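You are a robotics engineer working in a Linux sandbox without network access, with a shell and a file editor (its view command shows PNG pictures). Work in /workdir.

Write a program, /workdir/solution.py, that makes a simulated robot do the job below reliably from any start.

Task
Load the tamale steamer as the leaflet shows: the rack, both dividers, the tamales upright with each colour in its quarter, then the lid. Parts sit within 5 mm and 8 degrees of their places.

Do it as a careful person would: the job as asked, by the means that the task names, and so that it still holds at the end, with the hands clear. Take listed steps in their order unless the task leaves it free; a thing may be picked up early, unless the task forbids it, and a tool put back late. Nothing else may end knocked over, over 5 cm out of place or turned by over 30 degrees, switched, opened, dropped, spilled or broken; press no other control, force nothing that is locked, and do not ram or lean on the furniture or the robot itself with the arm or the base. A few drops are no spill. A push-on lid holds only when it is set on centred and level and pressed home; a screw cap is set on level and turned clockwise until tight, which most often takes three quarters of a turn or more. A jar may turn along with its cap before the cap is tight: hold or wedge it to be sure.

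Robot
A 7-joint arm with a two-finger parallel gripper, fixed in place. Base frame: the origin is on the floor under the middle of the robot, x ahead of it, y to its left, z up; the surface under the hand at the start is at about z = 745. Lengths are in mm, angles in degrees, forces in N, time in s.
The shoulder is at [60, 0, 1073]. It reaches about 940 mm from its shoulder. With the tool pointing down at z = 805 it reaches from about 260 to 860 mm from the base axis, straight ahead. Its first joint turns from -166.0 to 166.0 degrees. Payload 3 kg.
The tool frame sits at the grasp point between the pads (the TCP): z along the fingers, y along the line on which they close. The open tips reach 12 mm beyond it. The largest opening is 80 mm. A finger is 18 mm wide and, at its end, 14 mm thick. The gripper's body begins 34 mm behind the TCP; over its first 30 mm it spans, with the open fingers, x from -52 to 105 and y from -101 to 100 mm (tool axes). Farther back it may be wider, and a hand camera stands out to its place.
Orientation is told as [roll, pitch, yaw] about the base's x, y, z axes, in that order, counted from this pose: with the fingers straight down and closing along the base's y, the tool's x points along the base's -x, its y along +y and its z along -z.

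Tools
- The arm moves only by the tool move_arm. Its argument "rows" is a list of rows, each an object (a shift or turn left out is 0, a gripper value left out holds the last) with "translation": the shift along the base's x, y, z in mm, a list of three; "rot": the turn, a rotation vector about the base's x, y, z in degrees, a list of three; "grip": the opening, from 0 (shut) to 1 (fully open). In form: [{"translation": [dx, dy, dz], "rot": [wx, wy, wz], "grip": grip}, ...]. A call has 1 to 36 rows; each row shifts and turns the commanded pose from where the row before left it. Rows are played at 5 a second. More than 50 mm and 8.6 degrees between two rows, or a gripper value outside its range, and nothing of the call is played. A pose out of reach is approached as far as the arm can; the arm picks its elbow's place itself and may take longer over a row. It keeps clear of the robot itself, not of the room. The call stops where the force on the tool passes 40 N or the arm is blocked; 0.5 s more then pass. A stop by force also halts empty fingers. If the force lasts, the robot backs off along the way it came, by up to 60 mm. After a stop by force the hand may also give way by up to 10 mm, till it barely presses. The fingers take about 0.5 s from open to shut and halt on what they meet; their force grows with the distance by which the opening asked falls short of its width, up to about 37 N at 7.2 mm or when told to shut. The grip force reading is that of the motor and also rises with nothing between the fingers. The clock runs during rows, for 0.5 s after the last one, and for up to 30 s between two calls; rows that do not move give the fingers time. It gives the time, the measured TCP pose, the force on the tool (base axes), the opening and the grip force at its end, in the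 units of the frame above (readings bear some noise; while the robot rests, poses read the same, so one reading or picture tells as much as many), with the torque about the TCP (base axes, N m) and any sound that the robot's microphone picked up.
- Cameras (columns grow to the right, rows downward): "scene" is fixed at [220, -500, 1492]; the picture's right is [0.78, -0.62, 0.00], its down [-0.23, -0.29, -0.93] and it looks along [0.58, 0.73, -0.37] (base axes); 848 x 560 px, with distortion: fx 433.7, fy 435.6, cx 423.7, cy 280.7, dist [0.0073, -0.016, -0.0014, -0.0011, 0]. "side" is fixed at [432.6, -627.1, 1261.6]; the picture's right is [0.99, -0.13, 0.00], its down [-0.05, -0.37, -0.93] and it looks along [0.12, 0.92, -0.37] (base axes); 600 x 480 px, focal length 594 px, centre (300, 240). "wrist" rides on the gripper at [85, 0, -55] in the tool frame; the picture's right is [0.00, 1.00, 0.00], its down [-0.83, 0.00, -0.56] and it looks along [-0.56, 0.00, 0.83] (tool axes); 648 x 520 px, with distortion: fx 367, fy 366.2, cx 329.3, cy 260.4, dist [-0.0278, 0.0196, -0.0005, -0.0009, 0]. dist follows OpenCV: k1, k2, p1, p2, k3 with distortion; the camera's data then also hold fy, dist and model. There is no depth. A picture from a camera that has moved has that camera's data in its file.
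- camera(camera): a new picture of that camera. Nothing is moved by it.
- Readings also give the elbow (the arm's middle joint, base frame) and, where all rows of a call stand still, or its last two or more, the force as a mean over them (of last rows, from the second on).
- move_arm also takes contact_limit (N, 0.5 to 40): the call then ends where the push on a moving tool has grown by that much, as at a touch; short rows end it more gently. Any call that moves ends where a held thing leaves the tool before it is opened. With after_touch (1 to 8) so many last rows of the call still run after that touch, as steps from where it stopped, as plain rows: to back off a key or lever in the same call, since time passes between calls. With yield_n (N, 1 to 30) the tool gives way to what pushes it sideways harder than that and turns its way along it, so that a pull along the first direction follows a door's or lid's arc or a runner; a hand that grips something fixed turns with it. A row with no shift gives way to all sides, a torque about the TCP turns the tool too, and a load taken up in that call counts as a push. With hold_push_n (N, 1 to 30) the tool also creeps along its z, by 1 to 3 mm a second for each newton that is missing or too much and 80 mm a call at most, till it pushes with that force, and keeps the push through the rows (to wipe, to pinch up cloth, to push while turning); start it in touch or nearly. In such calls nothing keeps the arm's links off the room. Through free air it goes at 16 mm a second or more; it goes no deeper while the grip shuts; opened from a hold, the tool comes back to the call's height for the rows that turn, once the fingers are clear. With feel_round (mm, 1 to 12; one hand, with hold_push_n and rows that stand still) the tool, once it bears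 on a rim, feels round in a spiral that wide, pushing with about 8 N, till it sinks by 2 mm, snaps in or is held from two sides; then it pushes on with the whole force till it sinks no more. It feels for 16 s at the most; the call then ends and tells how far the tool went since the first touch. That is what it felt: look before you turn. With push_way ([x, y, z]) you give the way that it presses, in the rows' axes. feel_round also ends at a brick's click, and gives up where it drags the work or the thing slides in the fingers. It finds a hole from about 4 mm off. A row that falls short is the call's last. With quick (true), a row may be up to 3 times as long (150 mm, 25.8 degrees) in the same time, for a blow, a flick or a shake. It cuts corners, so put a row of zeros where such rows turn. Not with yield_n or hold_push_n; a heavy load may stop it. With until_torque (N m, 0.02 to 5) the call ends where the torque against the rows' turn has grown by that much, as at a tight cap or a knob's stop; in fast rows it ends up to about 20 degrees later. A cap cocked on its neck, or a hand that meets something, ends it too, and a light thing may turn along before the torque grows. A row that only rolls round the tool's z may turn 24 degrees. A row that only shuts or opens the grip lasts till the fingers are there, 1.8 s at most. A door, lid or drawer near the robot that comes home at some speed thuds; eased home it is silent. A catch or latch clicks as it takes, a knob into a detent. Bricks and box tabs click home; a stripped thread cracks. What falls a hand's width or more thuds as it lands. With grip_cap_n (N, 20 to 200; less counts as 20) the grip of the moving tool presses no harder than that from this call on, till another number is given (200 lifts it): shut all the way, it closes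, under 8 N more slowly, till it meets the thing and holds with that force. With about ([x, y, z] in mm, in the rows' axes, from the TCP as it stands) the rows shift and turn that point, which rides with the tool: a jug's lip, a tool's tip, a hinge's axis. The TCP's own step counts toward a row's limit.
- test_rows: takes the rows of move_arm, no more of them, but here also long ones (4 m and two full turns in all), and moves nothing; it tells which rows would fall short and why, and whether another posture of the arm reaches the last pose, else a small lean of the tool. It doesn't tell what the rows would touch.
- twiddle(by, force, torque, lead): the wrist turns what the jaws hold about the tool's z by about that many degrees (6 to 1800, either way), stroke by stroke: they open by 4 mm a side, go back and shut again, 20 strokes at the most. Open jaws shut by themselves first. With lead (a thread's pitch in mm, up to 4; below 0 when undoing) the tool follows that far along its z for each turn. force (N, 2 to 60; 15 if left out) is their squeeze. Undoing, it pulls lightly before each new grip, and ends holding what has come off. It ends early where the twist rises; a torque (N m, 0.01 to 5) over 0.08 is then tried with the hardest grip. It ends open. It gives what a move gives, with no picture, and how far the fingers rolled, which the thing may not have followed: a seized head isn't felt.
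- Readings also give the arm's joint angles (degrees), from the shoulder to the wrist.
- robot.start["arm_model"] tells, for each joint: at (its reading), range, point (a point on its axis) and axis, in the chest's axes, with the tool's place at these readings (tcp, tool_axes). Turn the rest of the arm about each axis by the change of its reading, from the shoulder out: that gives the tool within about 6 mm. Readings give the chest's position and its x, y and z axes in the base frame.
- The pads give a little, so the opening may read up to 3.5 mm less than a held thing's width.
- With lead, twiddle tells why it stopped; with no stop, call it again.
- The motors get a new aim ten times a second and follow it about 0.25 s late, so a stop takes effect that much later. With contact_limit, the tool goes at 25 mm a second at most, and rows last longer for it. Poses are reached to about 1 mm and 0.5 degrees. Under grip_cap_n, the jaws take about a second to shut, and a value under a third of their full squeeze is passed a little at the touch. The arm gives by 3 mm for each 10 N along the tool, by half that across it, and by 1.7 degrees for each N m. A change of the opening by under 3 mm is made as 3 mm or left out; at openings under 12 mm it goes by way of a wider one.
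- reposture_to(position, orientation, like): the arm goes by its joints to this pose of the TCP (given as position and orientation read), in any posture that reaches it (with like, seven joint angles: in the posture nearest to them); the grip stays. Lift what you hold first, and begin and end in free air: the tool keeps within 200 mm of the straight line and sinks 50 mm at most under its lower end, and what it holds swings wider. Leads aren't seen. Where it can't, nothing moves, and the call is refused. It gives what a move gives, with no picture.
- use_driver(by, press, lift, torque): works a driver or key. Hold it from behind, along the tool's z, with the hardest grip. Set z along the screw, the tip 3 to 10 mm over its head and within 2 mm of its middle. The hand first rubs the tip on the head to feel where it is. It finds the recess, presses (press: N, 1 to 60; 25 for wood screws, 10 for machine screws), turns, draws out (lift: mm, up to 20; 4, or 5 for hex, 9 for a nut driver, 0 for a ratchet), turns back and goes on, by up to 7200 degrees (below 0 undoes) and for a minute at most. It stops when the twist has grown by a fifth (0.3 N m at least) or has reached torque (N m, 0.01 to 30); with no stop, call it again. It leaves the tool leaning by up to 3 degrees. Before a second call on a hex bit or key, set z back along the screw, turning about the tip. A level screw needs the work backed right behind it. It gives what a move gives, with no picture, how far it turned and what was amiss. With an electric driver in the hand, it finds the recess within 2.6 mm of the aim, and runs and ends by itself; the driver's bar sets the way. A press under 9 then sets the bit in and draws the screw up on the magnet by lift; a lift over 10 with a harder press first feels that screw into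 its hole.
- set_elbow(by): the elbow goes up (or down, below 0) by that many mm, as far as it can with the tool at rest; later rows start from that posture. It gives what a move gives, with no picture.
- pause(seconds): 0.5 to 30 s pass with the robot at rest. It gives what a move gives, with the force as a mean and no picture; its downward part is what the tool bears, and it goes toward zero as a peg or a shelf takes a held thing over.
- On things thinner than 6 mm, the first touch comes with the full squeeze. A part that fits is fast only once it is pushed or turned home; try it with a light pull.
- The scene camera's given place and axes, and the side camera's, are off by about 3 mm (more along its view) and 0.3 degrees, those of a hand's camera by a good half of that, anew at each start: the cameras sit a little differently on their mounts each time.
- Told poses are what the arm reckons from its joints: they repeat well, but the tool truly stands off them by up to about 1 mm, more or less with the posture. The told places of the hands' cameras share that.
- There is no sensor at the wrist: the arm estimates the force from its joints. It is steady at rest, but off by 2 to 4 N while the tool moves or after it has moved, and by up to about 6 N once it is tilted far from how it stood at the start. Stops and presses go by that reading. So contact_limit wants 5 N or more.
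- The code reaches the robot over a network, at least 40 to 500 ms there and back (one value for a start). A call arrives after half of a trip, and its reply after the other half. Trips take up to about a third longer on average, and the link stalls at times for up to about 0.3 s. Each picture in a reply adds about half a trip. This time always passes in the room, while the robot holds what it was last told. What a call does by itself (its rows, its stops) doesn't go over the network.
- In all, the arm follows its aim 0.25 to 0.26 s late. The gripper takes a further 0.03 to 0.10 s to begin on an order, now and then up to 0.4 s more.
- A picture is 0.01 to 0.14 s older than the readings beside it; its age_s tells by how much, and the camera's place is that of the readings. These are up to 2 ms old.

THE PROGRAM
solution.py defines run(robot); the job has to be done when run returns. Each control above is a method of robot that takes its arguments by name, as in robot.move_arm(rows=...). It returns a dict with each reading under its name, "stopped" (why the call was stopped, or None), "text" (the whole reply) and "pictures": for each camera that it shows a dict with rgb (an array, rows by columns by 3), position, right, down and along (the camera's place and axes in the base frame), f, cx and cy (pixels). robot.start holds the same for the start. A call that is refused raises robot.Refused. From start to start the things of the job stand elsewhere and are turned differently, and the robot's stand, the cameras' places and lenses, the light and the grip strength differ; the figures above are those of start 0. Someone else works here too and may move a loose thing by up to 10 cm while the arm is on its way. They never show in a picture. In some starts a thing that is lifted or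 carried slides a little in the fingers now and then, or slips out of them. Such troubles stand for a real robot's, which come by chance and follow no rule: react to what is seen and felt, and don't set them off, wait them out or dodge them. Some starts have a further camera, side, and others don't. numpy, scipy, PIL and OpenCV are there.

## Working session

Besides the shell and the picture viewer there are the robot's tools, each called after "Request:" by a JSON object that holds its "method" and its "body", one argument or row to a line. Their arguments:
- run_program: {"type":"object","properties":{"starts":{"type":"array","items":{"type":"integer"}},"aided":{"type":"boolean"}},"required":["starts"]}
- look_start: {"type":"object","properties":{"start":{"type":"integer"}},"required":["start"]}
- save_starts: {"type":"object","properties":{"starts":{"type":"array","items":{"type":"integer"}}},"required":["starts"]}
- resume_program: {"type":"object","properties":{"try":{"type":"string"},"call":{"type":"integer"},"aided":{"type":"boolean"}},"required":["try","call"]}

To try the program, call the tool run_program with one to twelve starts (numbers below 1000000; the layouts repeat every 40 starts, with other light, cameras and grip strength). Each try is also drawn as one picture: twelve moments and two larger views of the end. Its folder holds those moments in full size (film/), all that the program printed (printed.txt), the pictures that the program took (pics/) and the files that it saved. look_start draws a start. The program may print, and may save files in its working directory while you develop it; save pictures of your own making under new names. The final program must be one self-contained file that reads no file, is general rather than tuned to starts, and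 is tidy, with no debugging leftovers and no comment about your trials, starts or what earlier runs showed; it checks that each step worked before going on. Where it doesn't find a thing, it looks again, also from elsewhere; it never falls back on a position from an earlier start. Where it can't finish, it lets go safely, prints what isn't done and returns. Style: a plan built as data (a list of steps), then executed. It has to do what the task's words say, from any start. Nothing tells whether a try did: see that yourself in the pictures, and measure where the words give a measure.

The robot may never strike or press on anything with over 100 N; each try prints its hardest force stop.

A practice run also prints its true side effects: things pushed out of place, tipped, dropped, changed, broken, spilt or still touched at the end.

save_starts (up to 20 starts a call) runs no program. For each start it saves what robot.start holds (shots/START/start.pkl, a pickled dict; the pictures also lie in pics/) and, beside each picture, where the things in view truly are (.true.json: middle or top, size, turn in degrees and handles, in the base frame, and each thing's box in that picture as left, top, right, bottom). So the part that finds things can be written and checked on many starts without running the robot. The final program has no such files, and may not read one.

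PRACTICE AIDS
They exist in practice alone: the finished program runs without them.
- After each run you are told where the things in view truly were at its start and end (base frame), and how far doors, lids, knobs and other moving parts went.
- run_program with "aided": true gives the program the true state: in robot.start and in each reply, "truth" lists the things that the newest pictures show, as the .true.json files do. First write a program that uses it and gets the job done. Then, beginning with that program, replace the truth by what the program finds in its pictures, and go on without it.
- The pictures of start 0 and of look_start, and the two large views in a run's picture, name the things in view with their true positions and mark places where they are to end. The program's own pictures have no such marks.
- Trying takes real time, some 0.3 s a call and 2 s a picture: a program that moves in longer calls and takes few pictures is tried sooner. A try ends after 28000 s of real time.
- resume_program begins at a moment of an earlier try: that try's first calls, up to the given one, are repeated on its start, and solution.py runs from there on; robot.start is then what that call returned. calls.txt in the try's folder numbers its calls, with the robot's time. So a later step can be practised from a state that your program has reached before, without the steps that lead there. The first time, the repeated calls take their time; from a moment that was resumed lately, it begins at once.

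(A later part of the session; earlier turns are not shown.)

View /workdir/dev/m1.png

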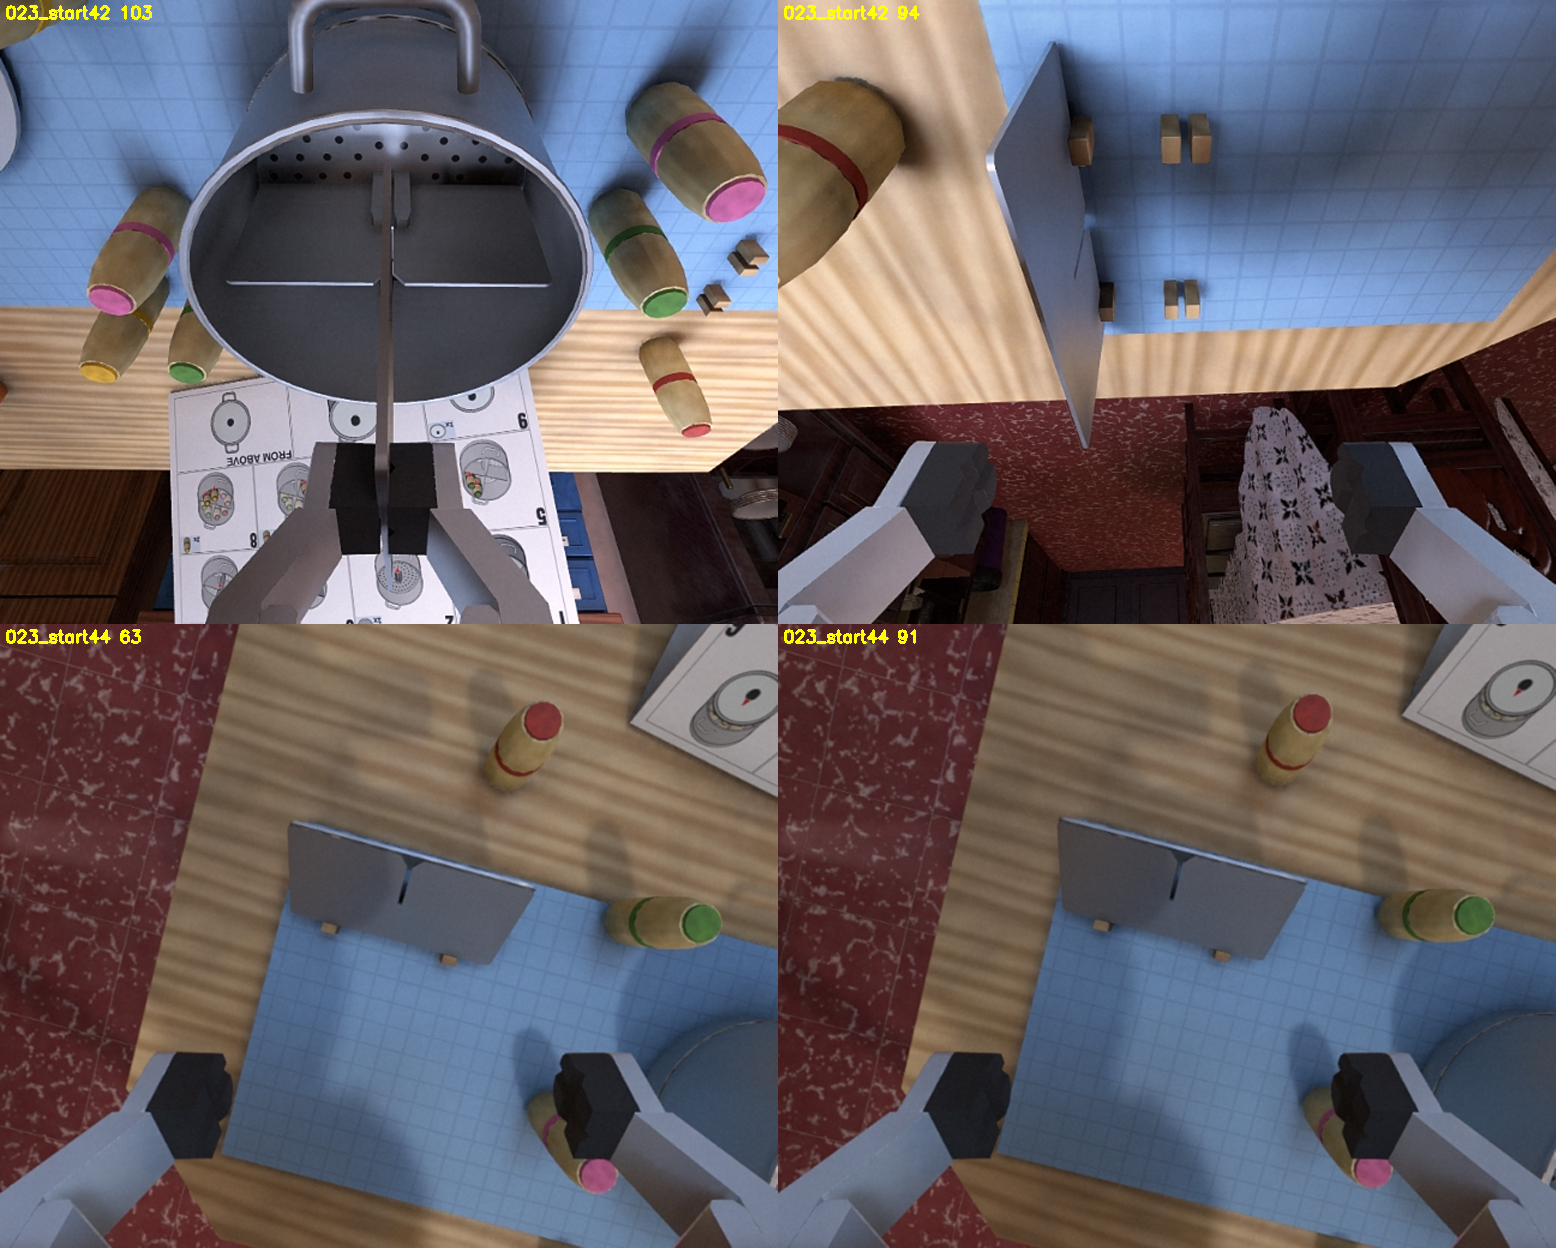

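```bash
cd /workdir; wc -l dev/src/*; cat dev/src/60_job.py
```

```text
    7 dev/src/05_header.py
  105 dev/src/10_geometry.py
  225 dev/src/20_vision.py
  102 dev/src/30_parts.py
  229 dev/src/35_find.py
  155 dev/src/40_hand.py
  208 dev/src/45_things.py
  117 dev/src/50_arm.py
  610 dev/src/60_job.py
 1758 total
# ---------------------------------------------------------------- the job

HOVER = 75.0  # the last look is taken from this far above a grip
HEADROOM = 22.0  # between the pot's rim and whatever crosses the table
EASY = 20.0  # a grip that costs less needs no better one
TRIES = 6


class Job:
    def __init__(self, robot):
        self.robot, self.arm = robot, Arm(robot)
        self.links = self.arm.links
        self.board = self.pot = self.leaflet = None
        self.rack, self.lid = Rack("rack", Pose(POT_FLOOR * UP)), Lid("lid", Pose((POT_HEIGHT - 7.5) * UP))
        self.dividers = {"lower": Divider("lower divider", (-335, 75, 0), (0, 22, 44, 60)),
                         "upper": Divider("upper divider", (-335, 125, 0), (20, 32, 44, 60))}
        self.tamales = [Tamale(colour) for colour in COLOURS for _ in range(2)]
        self.parts = [self.rack, *self.dividers.values(), *self.tamales, self.lid]
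        self.surveys = 0

    # ------------------------------------------------------------ room to move

    def leaflet_solids(self):
        if not self.leaflet:
            return []
        page = self.leaflet @ Pose(R=swing(UP, unit(np.array([0, LEAFLET_DEPTH, LEAFLET_HEIGHT]))))
        return [Solid(page, (-LEAFLET_HALF, 0, -100), (LEAFLET_HALF, 200, np.hypot(LEAFLET_DEPTH, LEAFLET_HEIGHT)))]

    def standing_solids(self):
        """All that stands on the board and the table: pegs, leaflet, pot and loose parts."""
        solids = self.leaflet_solids() + [Solid(self.board @ divider.holder, (x - 6, -10, 0), (x + 6, 10, 22))
                                          for divider in self.dividers.values() for x in (-52, 52)]
        if self.pot:
            solids += [drum(self.pot, POT_OUTSIDE, POT_HEIGHT + 2), Solid(self.pot, (-34, -126, 0), (34, 126, 117))]
        for part in self.parts:
            if part.pose and part is not self.arm.held and (part is self.lid or not part.loaded):
                solids += part.solids()
        return solids

    def obstacles(self):
        """All that the hand and its load must keep clear of outside the pot."""
        return self.standing_solids() + [Solid(self.board, (-900, -300, -200), (900, 700, -BOARD_THICK)),
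                                         Solid(self.board, (-BOARD_HALF[0], -BOARD_HALF[1], -50), (*BOARD_HALF, 0))]

    def pot_obstacles(self):
        """All that the hand and its load must keep clear of when they work in the pot."""
        solids = self.leaflet_solids() + [drum(self.pot, POT_INSIDE - 1, POT_HEIGHT, hollow=True)]
        return solids + [solid for tamale in self.tamales if tamale.loaded for solid in tamale.solids()]

    def crowding(self, tool, gap, solids, load=np.zeros((0, 3)), least=2.5):
        """A cost that grows as the hand comes near things and is infinite where it would touch them."""
        clear = self.links.clearances(tool, gap, solids, load)
        return np.inf if clear.min() < least else (np.maximum(14 - clear, 0) ** 2).sum() / 15

    def effort(self, tool):
        """The cost of a pose that the tool must also be able to rise from."""
        return (max(self.links.strain(tool), self.links.strain(tool.shifted(30 * UP)))
                + np.linalg.norm(self.arm.pose.change_to(tool)[3:]) / 200)

    def route(self, goal):
        """Up, across above everything, and down to the goal."""
        start, load, solids = self.arm.pose, self.arm.load, self.obstacles()
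        underside = np.r_[PALM, finger_skin(self.arm.gap), load]
        samples = self.links.way(start, goal, 90, 24) + [start]
        height = BOARD_TOP + POT_HEIGHT + HEADROOM + max(-(underside @ pose.R[2]).min() for pose in samples)
        for extra in range(0, 151, 25):
            first, last = (self.links.in_reach(pose.shifted(max(0, height + extra - pose.p[2]) * UP)) for pose in (start, goal))
            if all(self.links.clearances(pose, self.arm.gap, solids, load).min() > 12 for pose in self.links.way(first, last, 45, 16)):
                break
        stride = 32 if self.arm.held else 45
        return self.links.way(start, first, 24) + self.links.way(first, last, stride) + self.links.way(last, goal, 18)

    def travel(self, goal):
        self.arm.follow(self.route(goal))

    def best(self, options):
        """The cheapest (cost, tool pose, ...) option that the robot says it can reach, or None."""
        for option in sorted((o for o in options if np.isfinite(o[0])), key=lambda o: o[0])[:6]:
            if self.arm.reaches(self.route(option[1])):
                return option
        return None

    # ------------------------------------------------------------ looking

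    def look(self):
        """A picture by the hand camera, with empty fingers opened out of the way."""
        if not self.arm.held and self.arm.gap < FULL_OPENING - 5:
            self.arm.grip(FULL_OPENING)
        return self.arm.view()

    def look_at(self, target, distance, pitch=87.0, yaw=None, choice=(0, 180, 45, -45, 135, 90, -90)):
        """A picture of a place, from the nearest viewpoint that is free and in reach."""
        yaw = heading(target - self.links.shoulder) if yaw is None else yaw
        solids, options = self.obstacles(), []
        for (rank, extra), flatter in itertools.product(enumerate(choice), (0, 12, 24, 36)):
            tool = self.arm.viewpoint(target, yaw + extra, pitch - flatter, distance)
            cost = self.links.strain(tool) + rank + flatter / 2
            options.append((cost + self.crowding(tool, FULL_OPENING, solids, self.arm.load, 15), tool))
        option = self.best(options)
        if not option:
            raise Setback("there is no free viewpoint")
        self.travel(option[1])
        return self.look()

    def in_pot(self, pose):
        return bool(apart(pose.p, self.pot.p) < POT_INSIDE)

    def note_tamales(self, view, inside=False):
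        """Updates the places of the tamales that a picture shows, outside the pot or inside it."""
        for colour in COLOURS:
            tamales = [t for t in self.tamales if t.colour == colour and t is not self.arm.held
                       and (not t.pose or t.loaded == inside)]
            if not tamales:
                continue
            seen = find_caps(view, colour, self.pot) if inside else find_tamales(view, colour, self.board, self.pot)
            while tamales and seen:
                distance, tamale, pose = min(((apart(middle_of(t.pose), middle_of(p)) if t.pose else 25, t, p)
                                              for t in tamales for p in seen), key=lambda pair: pair[0])
                if distance > 140:
                    break
                tamale.pose, tamale.loaded = pose, inside
                tamales.remove(tamale)
                seen.remove(pose)

    def note_all(self, views):
        """Looks in the pictures for all that is not yet known."""
        self.pot = self.pot or find_pot(views, self.board, (380, 190))
        self.leaflet = self.leaflet or find_leaflet(views, self.board)
        for part in (self.rack, self.lid):
            part.pose = part.pose or part.find(views, self.board, (520, 240))
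        for divider in self.dividers.values():
            divider.pose = divider.pose or find_divider(views, self.board @ divider.holder, (18, 18))
        for view in views if self.pot else []:
            self.note_tamales(view)

    def locate_board(self):
        """Finds the board in the first pictures, or else in pictures from above, and takes its colour."""
        pictures = self.robot.start["pictures"]
        views = [View(pictures["scene"]), View(pictures["wrist"], [self.arm.pose(c) for c in finger_outlines(self.arm.gap)])]
        self.board = find_board(views)
        for azimuth in (0, 45, -45):
            if not self.board:
                self.arm.move(self.arm.viewpoint(550 * direction(azimuth) + TABLE_TOP * UP, azimuth, 75, 470))
                views.append(self.look())
                self.board = find_board(views)
        if not self.board:
            raise Setback("the board is not in sight")
        for part in self.parts:
            part.board = self.board
        self.arm.cast = colour_cast(self.look_at(self.board.p, 460, yaw=self.board.yaw + 90))
        LOG.say("cast", 100 * np.array(self.arm.cast))  #DEV

    def survey(self, wanted=None):
        """Looks over the table, from more places as long as the pot or a wanted part is missing."""
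        rounds = [[(-280, 10), (0, 10), (280, 10)], [(150, 130), (-150, 130), (-150, -130), (150, -130)],
                  [(420, -100), (420, 150), (0, 220), (-420, 150), (-420, -100)]]
        if self.board.inverse(self.arm.pose.p)[0] > 0:
            rounds[0].reverse()
        distance, yaw = ((460, 90), (400, 115), (430, 65))[self.surveys % 3]
        self.surveys += 1
        for places in rounds:
            self.note_all([self.look_at(self.board((u, v, 0)), distance, yaw=self.board.yaw + yaw) for u, v in places])
            LOG.world(self)  #DEV
            if self.pot and all(part.pose for part in wanted or self.parts):
                return
        if not self.pot:
            raise Setback("the pot is not in sight")

    def relocate(self, part):
        """Finds a part again that is not where it was: near that place, in the pot, or anywhere."""
        places = [part.pose] if part.pose else []
        places += [self.pot @ part.seat] if part.seat and part.insertions else []
        part.pose, part.loaded = None, False
        for near in places:
            view = self.look_at(near.p, 370)
            if isinstance(part, Tamale):
                self.note_tamales(view, self.in_pot(near))
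            else:
                part.pose = part.refit(view, near) or part.find([view], near, (130, 130))
            if part.pose:
                break
        else:
            self.survey([part])
        LOG.say("relocated", part.name, LOG.cmp(part.name, part.pose))  #DEV
        if not part.pose:
            raise Setback(f"the {part.name} is not in sight")
        part.loaded = self.in_pot(part.pose)

    def calibrate(self):
        """Measures how the hand camera sits, from three sides of the rack."""
        if not self.rack.pose:
            self.relocate(self.rack)
        views, racks = [], []
        for distance, pitch, extra in ((330, 87, 0), (250, 56, -50), (250, 56, 130)):
            deck = self.rack.pose(RACK_DECK * UP)
            view = self.look_at(deck, distance, pitch, heading(deck - self.links.shoulder) + extra, (0, 25, -25, 50))
            pose = self.rack.refit(view, self.rack.pose)
            if not pose:
                self.relocate(self.rack)
                raise Setback("the rack was not where it had been")
            self.rack.pose = pose
            views.append(view)
            racks.append(pose)
        mount, misfit = calibrate(views, racks)
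        LOG.say("mount", mount.p, turn_of(mount.R), misfit)  #DEV
        if misfit > 1.5:
            raise Setback("the views of the rack disagree")
        self.arm.mount = mount

    def shift_pot(self, pose):
        """Takes a new pose for the pot, and for all that is in it."""
        for part in self.parts:
            if part.loaded:
                part.pose = pose @ self.pot.inverse @ part.pose
        self.pot = pose

    def measure_pot(self):
        """Takes the pot's place and turn from straight above, unless the lid hides it; returns the picture."""
        if self.lid.loaded:
            return self.look_at(self.pot(POT_HEIGHT * UP), 260)
        for distance, reach in ((240, 12), (240, 120), (330, 200), (240, 12)):
            view = self.look_at(self.pot(POT_HEIGHT * UP), distance)
            pose = find_pot([view], self.pot, (reach, reach))
            if pose:
                moved = apart(pose.p, self.pot.p)
                pose = squared_up(view, centred_on_rim(view, pose))
                LOG.pot(self, view, pose)  #DEV
                self.shift_pot(pose)
                if moved < 20:
                    return view
        raise Setback("the pot is not in sight")

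    def check_pot(self, view):
        """Checks the pot's place by what shows of its rim beside the held part, or of its load through the lid."""
        if self.arm.held is self.lid:
            if np.mean([agreement(cap_shape(t.colour), [view], t.pose, t.colour) for t in self.tamales]) > 0.2:
                return
        pose = fit(rim_shape, [view], self.pot, (2, 2, 0, 0, 0, 0), (2, 0.7))
        LOG.pot(self, view, pose)  #DEV
        if agreement(rim_shape, [view], pose, share=0.05) < 0.3 or apart(pose.p, self.pot.p) > 4.5:
            raise Setback("the pot is not where it was")

    def inspect(self, part):
        """Looks whether a part that is in the pot sits in its place."""
        view = self.measure_pot()
        self.note_tamales(view, inside=True)
        pose = part.refit(view, part.pose)
        LOG.part("check", part, view, pose)  #DEV
        if not pose:
            raise Setback(f"the {part.name} was not in its place")
        part.pose, sits = pose, part.sits(self.pot.inverse @ pose)
        part.misses += not sits
        return sits

    # ------------------------------------------------------------ taking and setting down

    def grip_options(self, part, grips):
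        solids, least = (self.pot_obstacles(), -1) if part.loaded else (self.obstacles(), 2.5)
        options = []
        for grip in grips:
            tool = grip.on(part.pose)
            cost = grip.cost + self.effort(tool)
            if np.isfinite(cost):
                cost += self.crowding(tool, grip.opening(part), solids, least=least)
            if np.isfinite(cost):
                hover = self.backed_off(part.outlook(tool))
                cost += (self.links.strain(hover) + self.crowding(hover, FULL_OPENING, solids)) / 4
            options.append((cost, tool, grip))
        return options

    def choose_grip(self, part, blind):
        """The best grip, shunning the tool poses from which the part did not show.

        The less usual grips are weighed only if none of the usual ones is easy."""
        options = []
        for grips in part.grips():
            options += [(cost + 5 * sum(tool.resembles(other, 250, 50) for other in blind), tool, grip)
                        for cost, tool, grip in self.grip_options(part, grips)]
            option = self.best(options)
            if option and option[0] < EASY:
                break
        if not option:
            raise Setback(f"the {part.name} cannot be reached")
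        LOG.say("grip", part.name, option[2].use, option[2].skew, option[0], option[2].tool.p, LOG.post(self.links.posture(option[1])))  #DEV
        return option[2]

    def backed_off(self, tool):
        """The pose drawn back along the fingers, till the hand is higher than any loose part."""
< truncated lines 300-321 >
...     if apart(pose.p, expected.p) < 15 and np.isfinite(self.grip_options(part, [grip])[0][0]):
                return grip
        raise Setback(f"the {part.name} was not found in its place")

    def take(self, part):
        """Picks a part up; returns what the grip is good for."""
        arm, grip = self.arm, self.approach(part)
        tool = grip.on(part.pose)
        outward = unit(UP - tool.R[2, 1] * tool.R[:, 1])
        arm.grip(grip.opening(part))
        self.line_up(tool.shifted(35 * outward))
        arm.move(tool.shifted(35 * outward), 20)
        arm.lower(tool)
        arm.grip(0)
        if not part.widths[0] < arm.gap < part.widths[1]:
            arm.grip(grip.opening(part))
            raise Setback(f"the fingers missed the {part.name}")
        arm.held, arm.held_gap, arm.in_hand = part, arm.gap, grip.tool.inverse
        part.pose, part.loaded = tool @ arm.in_hand, False
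        arm.move(arm.pose.shifted(30 * outward), 8)
        return grip.use

    def check_hold(self, view):
        """Measures how the held part sits in the fingers."""
        arm = self.arm
        pose = arm.held.refit_held(view, arm.pose @ arm.in_hand, arm.pose, arm.narrowing)
        LOG.part("held", arm.held, view, pose, arm)  #DEV
        if not pose:
            raise Setback(f"the {arm.held.name} is not seen in the fingers")
        arm.in_hand, arm.held_gap = arm.pose.inverse @ pose, arm.gap

    def let_go(self, pose):
        """Leaves the held part at a pose and lifts the hand off it."""
        arm, part = self.arm, self.arm.held
        part.pose, part.loaded, arm.held = pose, self.in_pot(pose), None
        arm.grip(max(part.opening, arm.gap + 4))
        arm.move(self.links.in_reach(arm.pose.shifted(45 * UP)), 8)

    def put_back(self):
        """Returns the held part to where it was taken from."""
        arm, pose = self.arm, self.arm.held.pose
        self.travel(self.links.in_reach((pose @ arm.in_hand.inverse).shifted(45 * UP)))
        arm.creep((pose @ arm.in_hand.inverse).shifted(-4 * UP))
        self.let_go(pose)

    def free_spots(self):
        """Places on the board with the most room round them."""
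        spots = self.board(lattice(range(-375, 376, 25), range(-100, 101, 25), [0]))
        room = np.min([solid.distance(spots + 15 * UP) for solid in self.standing_solids()], axis=0)
        cost = -np.minimum(room, 110) + 0.15 * abs(apart(spots, self.links.shoulder) - 570) + 0.03 * apart(spots, self.arm.pose.p)
        chosen = []
        for index in np.argsort(cost):
            if room[index] > 35 and len(chosen) < 8 and all(apart(spots[index], other) > 60 for other in chosen):
                chosen.append(spots[index])
        return chosen

    def set_aside(self, tamale, use):
        """Stands the held tamale on a free spot, or lays it there so that it can be stood up next."""
        arm, solids, options = self.arm, self.obstacles(), []
        now = arm.pose @ arm.in_hand
        for (rank, spot), yaw in itertools.product(enumerate(self.free_spots()), range(0, 360, 20)):
            if use == "lay":
                pose, cost = lying(spot + TAMALE_RADIUS * UP, yaw), rank / 2
                cost += min(self.effort(pose @ g.tool) + self.crowding(pose @ g.tool, tamale.opening, solids)
                            for g in next(tamale.grips(pose)))
                pose.R = about_z(yaw - heading(now.axis)) @ swing(now.axis, unit(now.axis * (1, 1, 0))) @ now.R
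            else:
                pose, cost = Pose(spot, about_z(yaw)), rank / 2
            tool = pose @ arm.in_hand.inverse
            cost += self.effort(tool)
            if np.isfinite(cost):
                cost += self.crowding(tool.shifted(4 * UP), tamale.opening, solids, arm.load)
            options.append((cost, tool, pose))
        option = self.best(options)
        if not option:
            raise Setback("there is no free spot to set the tamale on")
        _, tool, pose = option
        self.travel(tool.shifted(60 * UP))
        with contextlib.suppress(Setback):  # from its foot, a tamale shows too little to be measured
            self.check_hold(arm.view())
        tool = pose @ arm.in_hand.inverse
        arm.move(tool.shifted(20 * UP), 10)
        arm.lower(tool, beyond=8, slack=8)
        self.let_go(Pose(pose.p, swing(UP, pose.axis)))

    def fetch(self, part):
        """Gets a part into the hand in a grip that can load it."""
        for _ in range(4):
            use = "load" if self.arm.held is part else self.take(part)
            if use == "load":
                return
            self.set_aside(part, use)
        raise Setback(f"the {part.name} could not be taken upright")

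    # ------------------------------------------------------------ loading

    def choose_turn(self, seat, turns):
        """The held part's seat, given the one of these turns that suits the arm best."""
        solids, options = self.pot_obstacles(), []
        for turned in (seat @ Pose(R=about_z(angle)) for angle in turns):
            tool = self.pot @ turned @ self.arm.in_hand.inverse
            cost = self.effort(tool)
            if np.isfinite(cost):
                cost += self.crowding(tool, self.arm.held.opening, solids, least=-3)
            options.append((cost, tool, turned))
        option = self.best(options)
        if not option:
            raise Setback(f"the {self.arm.held.name} cannot be brought to its place")
        return option[2]

    def hover_over(self, seat):
        """Carries the held part to just above the rim, checks it and the pot, and returns the picture."""
        arm = self.arm
        tool = self.pot @ seat @ arm.in_hand.inverse
        self.travel(tool.shifted((self.pot.p[2] + POT_HEIGHT + HEADROOM - tool(arm.load)[:, 2].min()) * UP))
        view = arm.view()
        self.check_hold(view)
        self.check_pot(arm.view(hide_load=True) if arm.held is self.rack else view)
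        arm.held.insertions += 1
        return view

    def line_up(self, tool):
        """Moves level to straight above a tool pose."""
        self.arm.move(Pose(np.r_[tool.p[:2], self.arm.pose.p[2]], tool.R), 10)

    def insert_rack(self, rack):
        """The hand is wider than the pot, so it lets the rack down as far as it can without touching the rim."""
        seat = self.choose_turn(rack.seat.shifted(24 * UP), range(0, 360, 90))
        self.hover_over(seat)
        tool = self.pot @ seat @ self.arm.in_hand.inverse
        tool.p[2] += self.pot.p[2] + POT_HEIGHT + 2.5 - tool(PALM)[:, 2].min()
        self.line_up(tool)
        self.arm.lower(tool, slack=4)
        self.let_go(self.pot @ Pose(rack.seat.p, seat.R))

    def insert_divider(self, divider):
        """Enters the slot where the rack stands, then centres and turns the rack while going down."""
        arm, seat = self.arm, self.choose_turn(divider.seat, (0, 180))
        self.rack.pose = self.rack.refit(self.hover_over(seat), self.rack.pose) or self.rack.pose
        ideal = self.pot @ seat
        askew = wrap(self.rack.pose.yaw - ideal.yaw, 90)
        slot = Pose(np.r_[self.rack.pose.p[:2], ideal.p[2]], about_z(askew - np.clip(askew, -1.5, 1.5)) @ ideal.R)
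        crossing = any(other.loaded for other in self.dividers.values())
        centred = ideal if crossing else ideal @ Pose((ideal.inverse(slot.p)[0], 0, 0))
        feel = Pose((4 * (divider.insertions // 2) * (-1) ** divider.insertions, 0, 0))
        self.line_up(slot @ feel @ arm.in_hand.inverse)
        arm.lower((slot @ feel @ arm.in_hand.inverse).shifted(30 * UP))
        arm.lower(centred @ feel @ arm.in_hand.inverse, beyond=7, slack=18)
        self.let_go(centred)

    def tamale_seat(self, tamale, spins):
        """The turn and the slight lean that give the fingers most room, and the tool's pose for it.

        The finger tips stay above the dividers, so the tamale slides down the last few mm."""
        arm, solids, options = self.arm, self.pot_obstacles(), []
        leans = [np.zeros(3)] + [size * direction(way) for size in (1.3, 2.6) for way in range(0, 360, 45)]
        walls = [solid for divider in self.dividers.values() for solid in divider.solids()]
        fingers = finger_skin(tamale.tight_opening)
        for spin, lean in itertools.product(spins, leans):
            seat = Pose(tamale.seat.p, turn(lean) @ about_z(spin))
            tool = self.pot @ seat @ arm.in_hand.inverse
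            tool.p[2] += max(-2, self.pot.p[2] + DECK + DIVIDER_HEIGHT + 1.7 - tool(fingers)[:, 2].min())
            hand, load = tool(fingers), tool(arm.load)
            room = min([s.distance(hand).min() for s in solids] + [s.distance(load).min() + 1 for s in solids + walls])
            options.append((3 * (0.6 * np.linalg.norm(lean) - min(room, 4.0)), tool, seat, room))
        options.sort(key=lambda option: option[0])
        option = self.best([(cost + self.effort(tool), tool, seat, room) for cost, tool, seat, room in options[:300]])
        if not option:
            raise Setback("the tamale cannot be brought to its place")
        LOG.say("seat", option[2].yaw, option[2].tilt, "room", option[3], LOG.post(self.links.posture(option[1])))  #DEV
        return option[2], option[1]

    def insert_tamale(self, tamale):
        seat, _ = self.tamale_seat(tamale, range(0, 360, 6))
        self.hover_over(seat)
        for _ in range(3):
            seat, tool = self.tamale_seat(tamale, seat.yaw + np.arange(-9, 10, 3))
            self.line_up(tool)
            if not self.arm.narrowing:
                break
            self.check_hold(self.arm.view())
        self.arm.lower(tool, slack=9)
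        self.let_go(self.pot @ tamale.seat)

    def insert_lid(self, lid):
        seat = self.choose_turn(lid.seat, range(0, 360, 30))
        self.hover_over(seat)
        tool = self.pot @ seat @ self.arm.in_hand.inverse
        self.line_up(tool)
        self.arm.lower(tool, beyond=7, slack=12)
        self.let_go(self.pot @ seat)

    def load(self, part, insert):
        """Brings a part to its seat unless it is there already, and checks that it sits.

        After a try that was broken off, both the part and the pot are looked for afresh."""
        if part.underway:
            if part is not self.arm.held:
                self.relocate(part)
            self.measure_pot()
        part.underway = True
        if not (part.loaded and self.inspect(part)):
            self.fetch(part)
            insert(part)
            if not self.inspect(part):
                raise Setback(f"the {part.name} does not sit in its place")
        part.underway = False

    def load_rack(self):
        self.load(self.rack, self.insert_rack)

    def load_divider(self, which, yaw):
        self.dividers[which].seat = Pose(DECK * UP, about_z(yaw))
        self.load(self.dividers[which], self.insert_divider)

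    def load_tamale(self, colour, place):
        kind = [tamale for tamale in self.tamales if tamale.colour == colour]
        chosen = [tamale for tamale in kind if tamale.seat and apart(tamale.seat.p, (*place, 0)) < 1]
        tamale = min(chosen or [tamale for tamale in kind if not tamale.seat],
                     key=lambda t: t.pose.tilt + apart(t.pose.p, self.links.shoulder) / 100 if t.pose else np.inf)
        tamale.seat = Pose((*place, DECK))
        self.load(tamale, self.insert_tamale)

    def check_tamales(self):
        """Checks each tamale once more, and loads any that had to wait for room to be taken."""
        for tamale in self.tamales:
            self.load(tamale, self.insert_tamale)

    def load_lid(self):
        self.load(self.lid, self.insert_lid)

    # ------------------------------------------------------------ setbacks

    def note_fall(self, part, pose):
        """Expects a part that has left the fingers straight under where it was."""
        part.loaded = self.in_pot(pose) and bool(part.seat)
        height = self.pot.p[2] + part.seat.p[2] if part.loaded else ground(self.board, pose.p)
        part.pose = Pose(np.r_[pose.p[:2], height], about_z(pose.yaw) if pose.tilt < 45 else pose.R)
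        if pose.tilt >= 45:
            part.pose = lying(np.r_[middle_of(pose)[:2], height + TAMALE_RADIUS], heading(pose.axis))

    def regain(self, trouble, for_good):
        """Lifts the hand clear and empties it. A divider is kept, as its holder is hard to enter."""
        for _ in range(3):
            if isinstance(trouble, Lost):
                self.note_fall(trouble.part, trouble.pose)
            try:
                self.arm.move(self.links.in_reach(self.arm.pose.shifted(40 * UP)), 10)
                if self.arm.held and (for_good or not isinstance(self.arm.held, Divider)):
                    self.put_back()
                return
            except Setback as further:
                LOG.say("FURTHER", further)  #DEV
                trouble = further

    def attempt(self, title, action, *arguments):
        """Does a step of the plan, trying again after setbacks; tells whether it got done."""
        LOG.say("==", title)  #DEV
        for left in reversed(range(TRIES)):
            try:
                action(self, *arguments)
                return True
            except Setback as trouble:
                print(f"{title}: {trouble}")
                LOG.say("SETBACK", trouble)  #DEV
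                self.regain(trouble, for_good=not left)
        return False


# ---------------------------------------------------------------- the plan
# The leaflet's steps. Places and turns are in the pot's frame: y runs to the far handle, x to the right.

PLAN = [
    ("find the board", Job.locate_board),
    ("find the parts", Job.survey),
    ("measure the hand camera", Job.calibrate),
    ("measure the pot", Job.measure_pot),
    ("put the rack in", Job.load_rack),
    ("put the lower divider in", Job.load_divider, "lower", 0),
    ("put the upper divider in", Job.load_divider, "upper", 90),
    ("stand the first green tamale in", Job.load_tamale, "green", (55, 24)),
    ("stand the second green tamale in", Job.load_tamale, "green", (24, 55)),
    ("stand the first red tamale in", Job.load_tamale, "red", (-24, 55)),
    ("stand the second red tamale in", Job.load_tamale, "red", (-55, 24)),
    ("stand the first pink tamale in", Job.load_tamale, "pink", (-55, -24)),
    ("stand the second pink tamale in", Job.load_tamale, "pink", (-24, -55)),
    ("stand the first yellow tamale in", Job.load_tamale, "yellow", (24, -55)),
    ("stand the second yellow tamale in", Job.load_tamale, "yellow", (55, -24)),
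    ("check all the tamales", Job.check_tamales),
    ("put the lid on", Job.load_lid),
]


def run(robot):
    job = Job(robot)
    LOG.job = job  #DEV
    for index, step in enumerate(PLAN):
        if not job.attempt(*step) and step[1] is not Job.load_tamale:
            print("Not done: " + "; ".join(title for title, *_ in PLAN[index:]))
            return
    print("The steamer is loaded.")
```

```bash
cd /workdir; cat dev/src/45_things.py
```

```text
# ---------------------------------------------------------------- the loose parts

@dataclass
class Grip:
    """A tool pose in the part's frame, and what taking the part like this is good for."""
    tool: Pose
    cost: float = 0.0
    use: str = "load"  # or "stand" or "lay", to set a tamale down for a better grip
    skew: float = 0.0  # the fingers come this much askew, and turn the part as they shut

    def on(self, pose):
        """The tool's pose for a part at this pose."""
        return (pose @ self.tool).nudged(np.r_[0, 0, 0, self.skew * UP])

    def opening(self, part):
        return part.opening + 0.55 * abs(self.skew)


def grip_at(place, spin, slant=0.0, roll=0.0):
    return Pose(place, about_z(spin) @ turn([roll, 0, 0]) @ turn([0, slant, 0]) @ DOWN)


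class Part:
    """A loose part. Each kind tells its room (solids, skin), its grips, and how it is seen.

    `pose` is None while it is not known, and `seat` is its place in the pot's frame. `widths` are
    the finger gaps that hold it, and `opening` is the gap with which to approach and leave it."""

    def __init__(self, name, seat=None):
        self.name, self.seat, self.pose, self.board = name, seat, None, None
        self.loaded = self.underway = False
        self.insertions = self.misses = 0

    def outlook(self, tool):
        """The tool pose from behind which the part shows well before it is gripped."""
        return tool

    def sits(self, pose):
        """Whether a pose in the pot's frame is good enough. The margin shrinks as corrections fail."""
        return apart(pose.p, self.seat.p) < min(3.3 + 0.4 * self.misses, 4.8)


class Rack(Part):
    widths, opening = (18, 24), 42
    skin = np.r_[circle(RACK_RADIUS, 0, 24), circle(RACK_RADIUS, RACK_DECK, 24), circle(15, RACK_HEIGHT, 4)]

    def solids(self):
        return [drum(self.pose, RACK_RADIUS, RACK_DECK), Solid(self.pose, (-11, -11, 0), (11, 11, RACK_HEIGHT))]

    def grips(self):
        yield [Grip(grip_at((RACK_HEIGHT + 3) * UP, spin)) for spin in range(0, 360, 90)]

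    def find(self, views, near, reach):
        return find_rack(views, near, reach)

    def refit(self, view, guess):
        pose = fit_rack(view, guess)
        return pose and pose @ Pose(R=about_z(90 * round(wrap(guess.yaw - pose.yaw) / 90)))

    def refit_held(self, view, guess, tool, narrowing):
        return self.refit(view, guess)

    def sits(self, pose):
        """The dividers centre and turn the rack, so it only has to stand on the floor."""
        return pose.tilt < 3 and abs(pose.p[2] - self.seat.p[2]) < 4


class Divider(Part):
    widths, opening = (0.6, 4), 22
    skin = box_skin((-DIVIDER_HALF, -1, 0), (DIVIDER_HALF, 1, DIVIDER_HEIGHT), 15)

    def __init__(self, name, holder, offsets):
        super().__init__(name)
        self.holder, self.offsets = Pose(holder), offsets

    def solids(self):
        return [Solid(self.pose, (-DIVIDER_HALF, -1, 0), (DIVIDER_HALF, 1, DIVIDER_HEIGHT))]

    def grips(self):
        def grips(slants, rolls):
            return [Grip(grip_at((side * offset, 0, DIVIDER_HEIGHT - 9 + 0.45 * abs(slant)), spin, slant, roll),
                         offset / 10 + abs(slant) / 3 + 2 * abs(roll))
                    for side in (1, -1) for offset in self.offsets for spin in (0, 180) for slant in slants for roll in rolls]
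        yield grips((0, 7, -7, 14, -14), (0,))
        yield grips((7, -7, 14, -14, 20, -20), (0, 1.5, -1.5, 3, -3))

    def outlook(self, tool):
        side = -np.sign(self.pose.R[2, 1]) if self.pose.tilt > 8 else 1
        return Pose(self.pose((0, -45 * side, DIVIDER_HEIGHT)) + 25 * tool.R[:, 0], tool.R)

    def find(self, views, near, reach):
        near = Pose(near.p, about_z(near.yaw))
        return (find_divider(views, near, (15, 30), range(-9, 10, 3), range(-44, 45, 4))
                or find_divider(views, near, reach, range(-90, 90, 4)))

    def refit(self, view, guess):
        """A lean shows only from the side; a slight one is left out, keeping the top edge's place."""
        lean = 1.5 if abs(guess.inverse(view.camera.p)[1]) > 30 else 0
        pose = best_fit(divider_shape, [view], [guess], (2, 2, 0, lean, 0, 1), 0.35, frame=about_z(guess.yaw))
        if pose and pose.tilt < 2:
            upright = Pose(np.r_[pose(DIVIDER_HEIGHT * UP)[:2], pose.p[2]], about_z(pose.yaw))
            return fit(divider_shape, [view], upright, (1, 1, 0, 0, 0, 0.5), (2, 0.7))
        return pose

    def refit_held(self, view, guess, tool, narrowing):
        """The camera sees a held divider edge on, which tells nothing."""
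        return guess

    def sits(self, pose):
        """The top edge has some play in the rack's slot."""
        return apart(pose(DIVIDER_HEIGHT * UP), self.seat.p) < 6 and pose.tilt < 4 and abs(wrap(pose.yaw - self.seat.yaw, 180)) < 3.5


class Tamale(Part):
    widths = (23, 40)
    skin = np.concatenate([circle(radius, height, 16) for height, radius in TAMALE_PROFILE])
    tight_opening = 35.0  # between its neighbours in the pot

    def __init__(self, colour):
        super().__init__(colour + " tamale")
        self.colour, self.shape = colour, tamale_shape(colour)

    @property
    def opening(self):
        return self.tight_opening if self.loaded else 52

    def solids(self):
        return [Solid(self.pose, profile=TAMALE_PROFILE)]

    def grips(self, pose=None):
        pose = pose or self.pose
        if self.loaded:
            yield [Grip(grip_at((TAMALE_HEIGHT + 3.5) * UP + aside * direction(spin), spin), abs(aside) / 2)
                   for spin in range(0, 360, 5) for aside in (0, 2, -2, 4, -4)]
        elif pose.tilt < 45:
            spins = range(0, 360, 15)
            yield [Grip(grip_at((TAMALE_HEIGHT - 1) * UP, spin)) for spin in spins]
            yield [Grip(grip_at(80 * UP, spin, side * slant), 20 + slant / 10, "stand")
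                   for spin in spins for slant in (0, 15, 25, 35, 45) for side in (1, -1)]
        else:
            def grip(height, slant, side, roll):
                spin, lift = heading(pose.R[2]) + roll, (2.5 + 0.35 * abs(roll)) * bool(roll)
                return grip_at(height * UP + lift * direction(spin), spin + 90 - 90 * side, side * slant)

            yield [Grip(grip(78, slant, side, 0), slant / 10, "stand") for side in (1, -1) for slant in (45, 55)]
            for cost, heights, skews in ((10, (50, 64, 78), (0,)), (40, (25, 50, 78), (0, 20, -20, 38, -38))):
                choices = itertools.product(heights, range(45, 136, 15), (1, -1), (0, 9, -9, 18, -18), skews)
                yield [Grip(grip(height, slant, side, roll),
                            cost + abs(height - 50) / 6 + abs(slant - 90) / 10 + abs(roll) / 2 + abs(skew) / 3, "lay", skew)
                       for height, slant, side, roll, skew in choices]

    def refit(self, view, guess):
        if self.loaded:
            cap = cap_shape(self.colour)
            pose = best_fit(cap, [view], search(cap, [view], guess, (12, 12), 2, blur=2), (1.5, 1.5, 0, 0, 0, 0), 0.35, blurs=(2, 0.7))
            return pose if pose and agreement(cap, [view], pose, self.colour) > 0.7 else None
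        if guess.tilt < 45:
            tries = [(grounded(view, self.board, Pose(guess.p), guess(TAMALE_HEIGHT * UP)), (2.5, 2.5, 0, 0, 0, 0), 0.5)]
        else:
            level = lying(middle_of(guess), heading(guess.axis))
            tries = [(grounded(view, self.board, level, middle_of(level), TAMALE_RADIUS), (3, 3, 0, 0, 0, 3), 0.65),
                     ([guess], (3, 3, 3, 3, 3, 3), 0.6)]
        for guesses, spread, least in tries:
            pose = best_fit(self.shape, [view], guesses, spread, 0.3)
            if pose and tamale_quality(view, self.colour, pose) > least:
                return Pose(pose.p, swing(UP, pose.axis))
        return None

    def refit_held(self, view, guess, tool, narrowing):
        """The top tapers, so the finger gap tells a small slide better than the picture does."""
        guess = guess @ Pose(-narrowing / 0.58 * UP)
        pose = fit(self.shape, [view], guess, (5, 0.6, 5, 0.6, 6, 0), (8, 4, 2, 0.7), tool.R)
        if tamale_quality(view, self.colour, pose) < 0.55:
            return None
        _, _, slide, _, tip, _ = (tool.inverse @ guess).change_to(tool.inverse @ pose)
        if abs(slide) < 3.5 and abs(tip) < 3:
            return fit(self.shape, [view], guess, (2, 0.6, 0, 0.6, 0, 0), (8, 4, 2, 0.7), tool.R)
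        return pose


class Lid(Part):
    widths, opening = (24, 35), 52
    skin = np.r_[circle(LID_RADIUS, 0, 24), circle(KNOB_RADIUS, LID_HEIGHT, 6)]

    def solids(self):
        return [Solid(self.pose, profile=((0, LID_RADIUS), (9, LID_RADIUS), (22, 20))), drum(self.pose, KNOB_RADIUS, LID_HEIGHT)]

    def grips(self):
        for slants in ((0,), (10, -10, 20, -20, 30)):
            yield [Grip(grip_at(43 * UP, spin, slant), abs(slant) / 5) for spin in range(0, 360, 15) for slant in slants]

    def find(self, views, near, reach):
        return find_lid(views, near, reach)

    def refit(self, view, guess):
        pose = best_fit(lid_shape, [view], [guess], (3, 3, 2, 1, 1, 0), 0.5)
        if pose and pose.p[2] < BOARD_TOP + 7 and pose.tilt < 3.5:
            level = grounded(view, self.board, Pose(pose.p), pose.p)
            return best_fit(lid_shape, [view], level, (1, 1, 0, 0, 0, 0), 0.5, blurs=(2, 0.7)) or pose
        return pose

    def refit_held(self, view, guess, tool, narrowing):
        return best_fit(lid_shape, [view], [guess], (1.5, 0.7, 2, 1, 2, 0), 0.3, blurs=(8, 4, 2, 0.7), frame=tool.R)

    def sits(self, pose):
        return super().sits(pose) and pose.tilt < 1.8 and abs(pose.p[2] - self.seat.p[2]) < 4
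```

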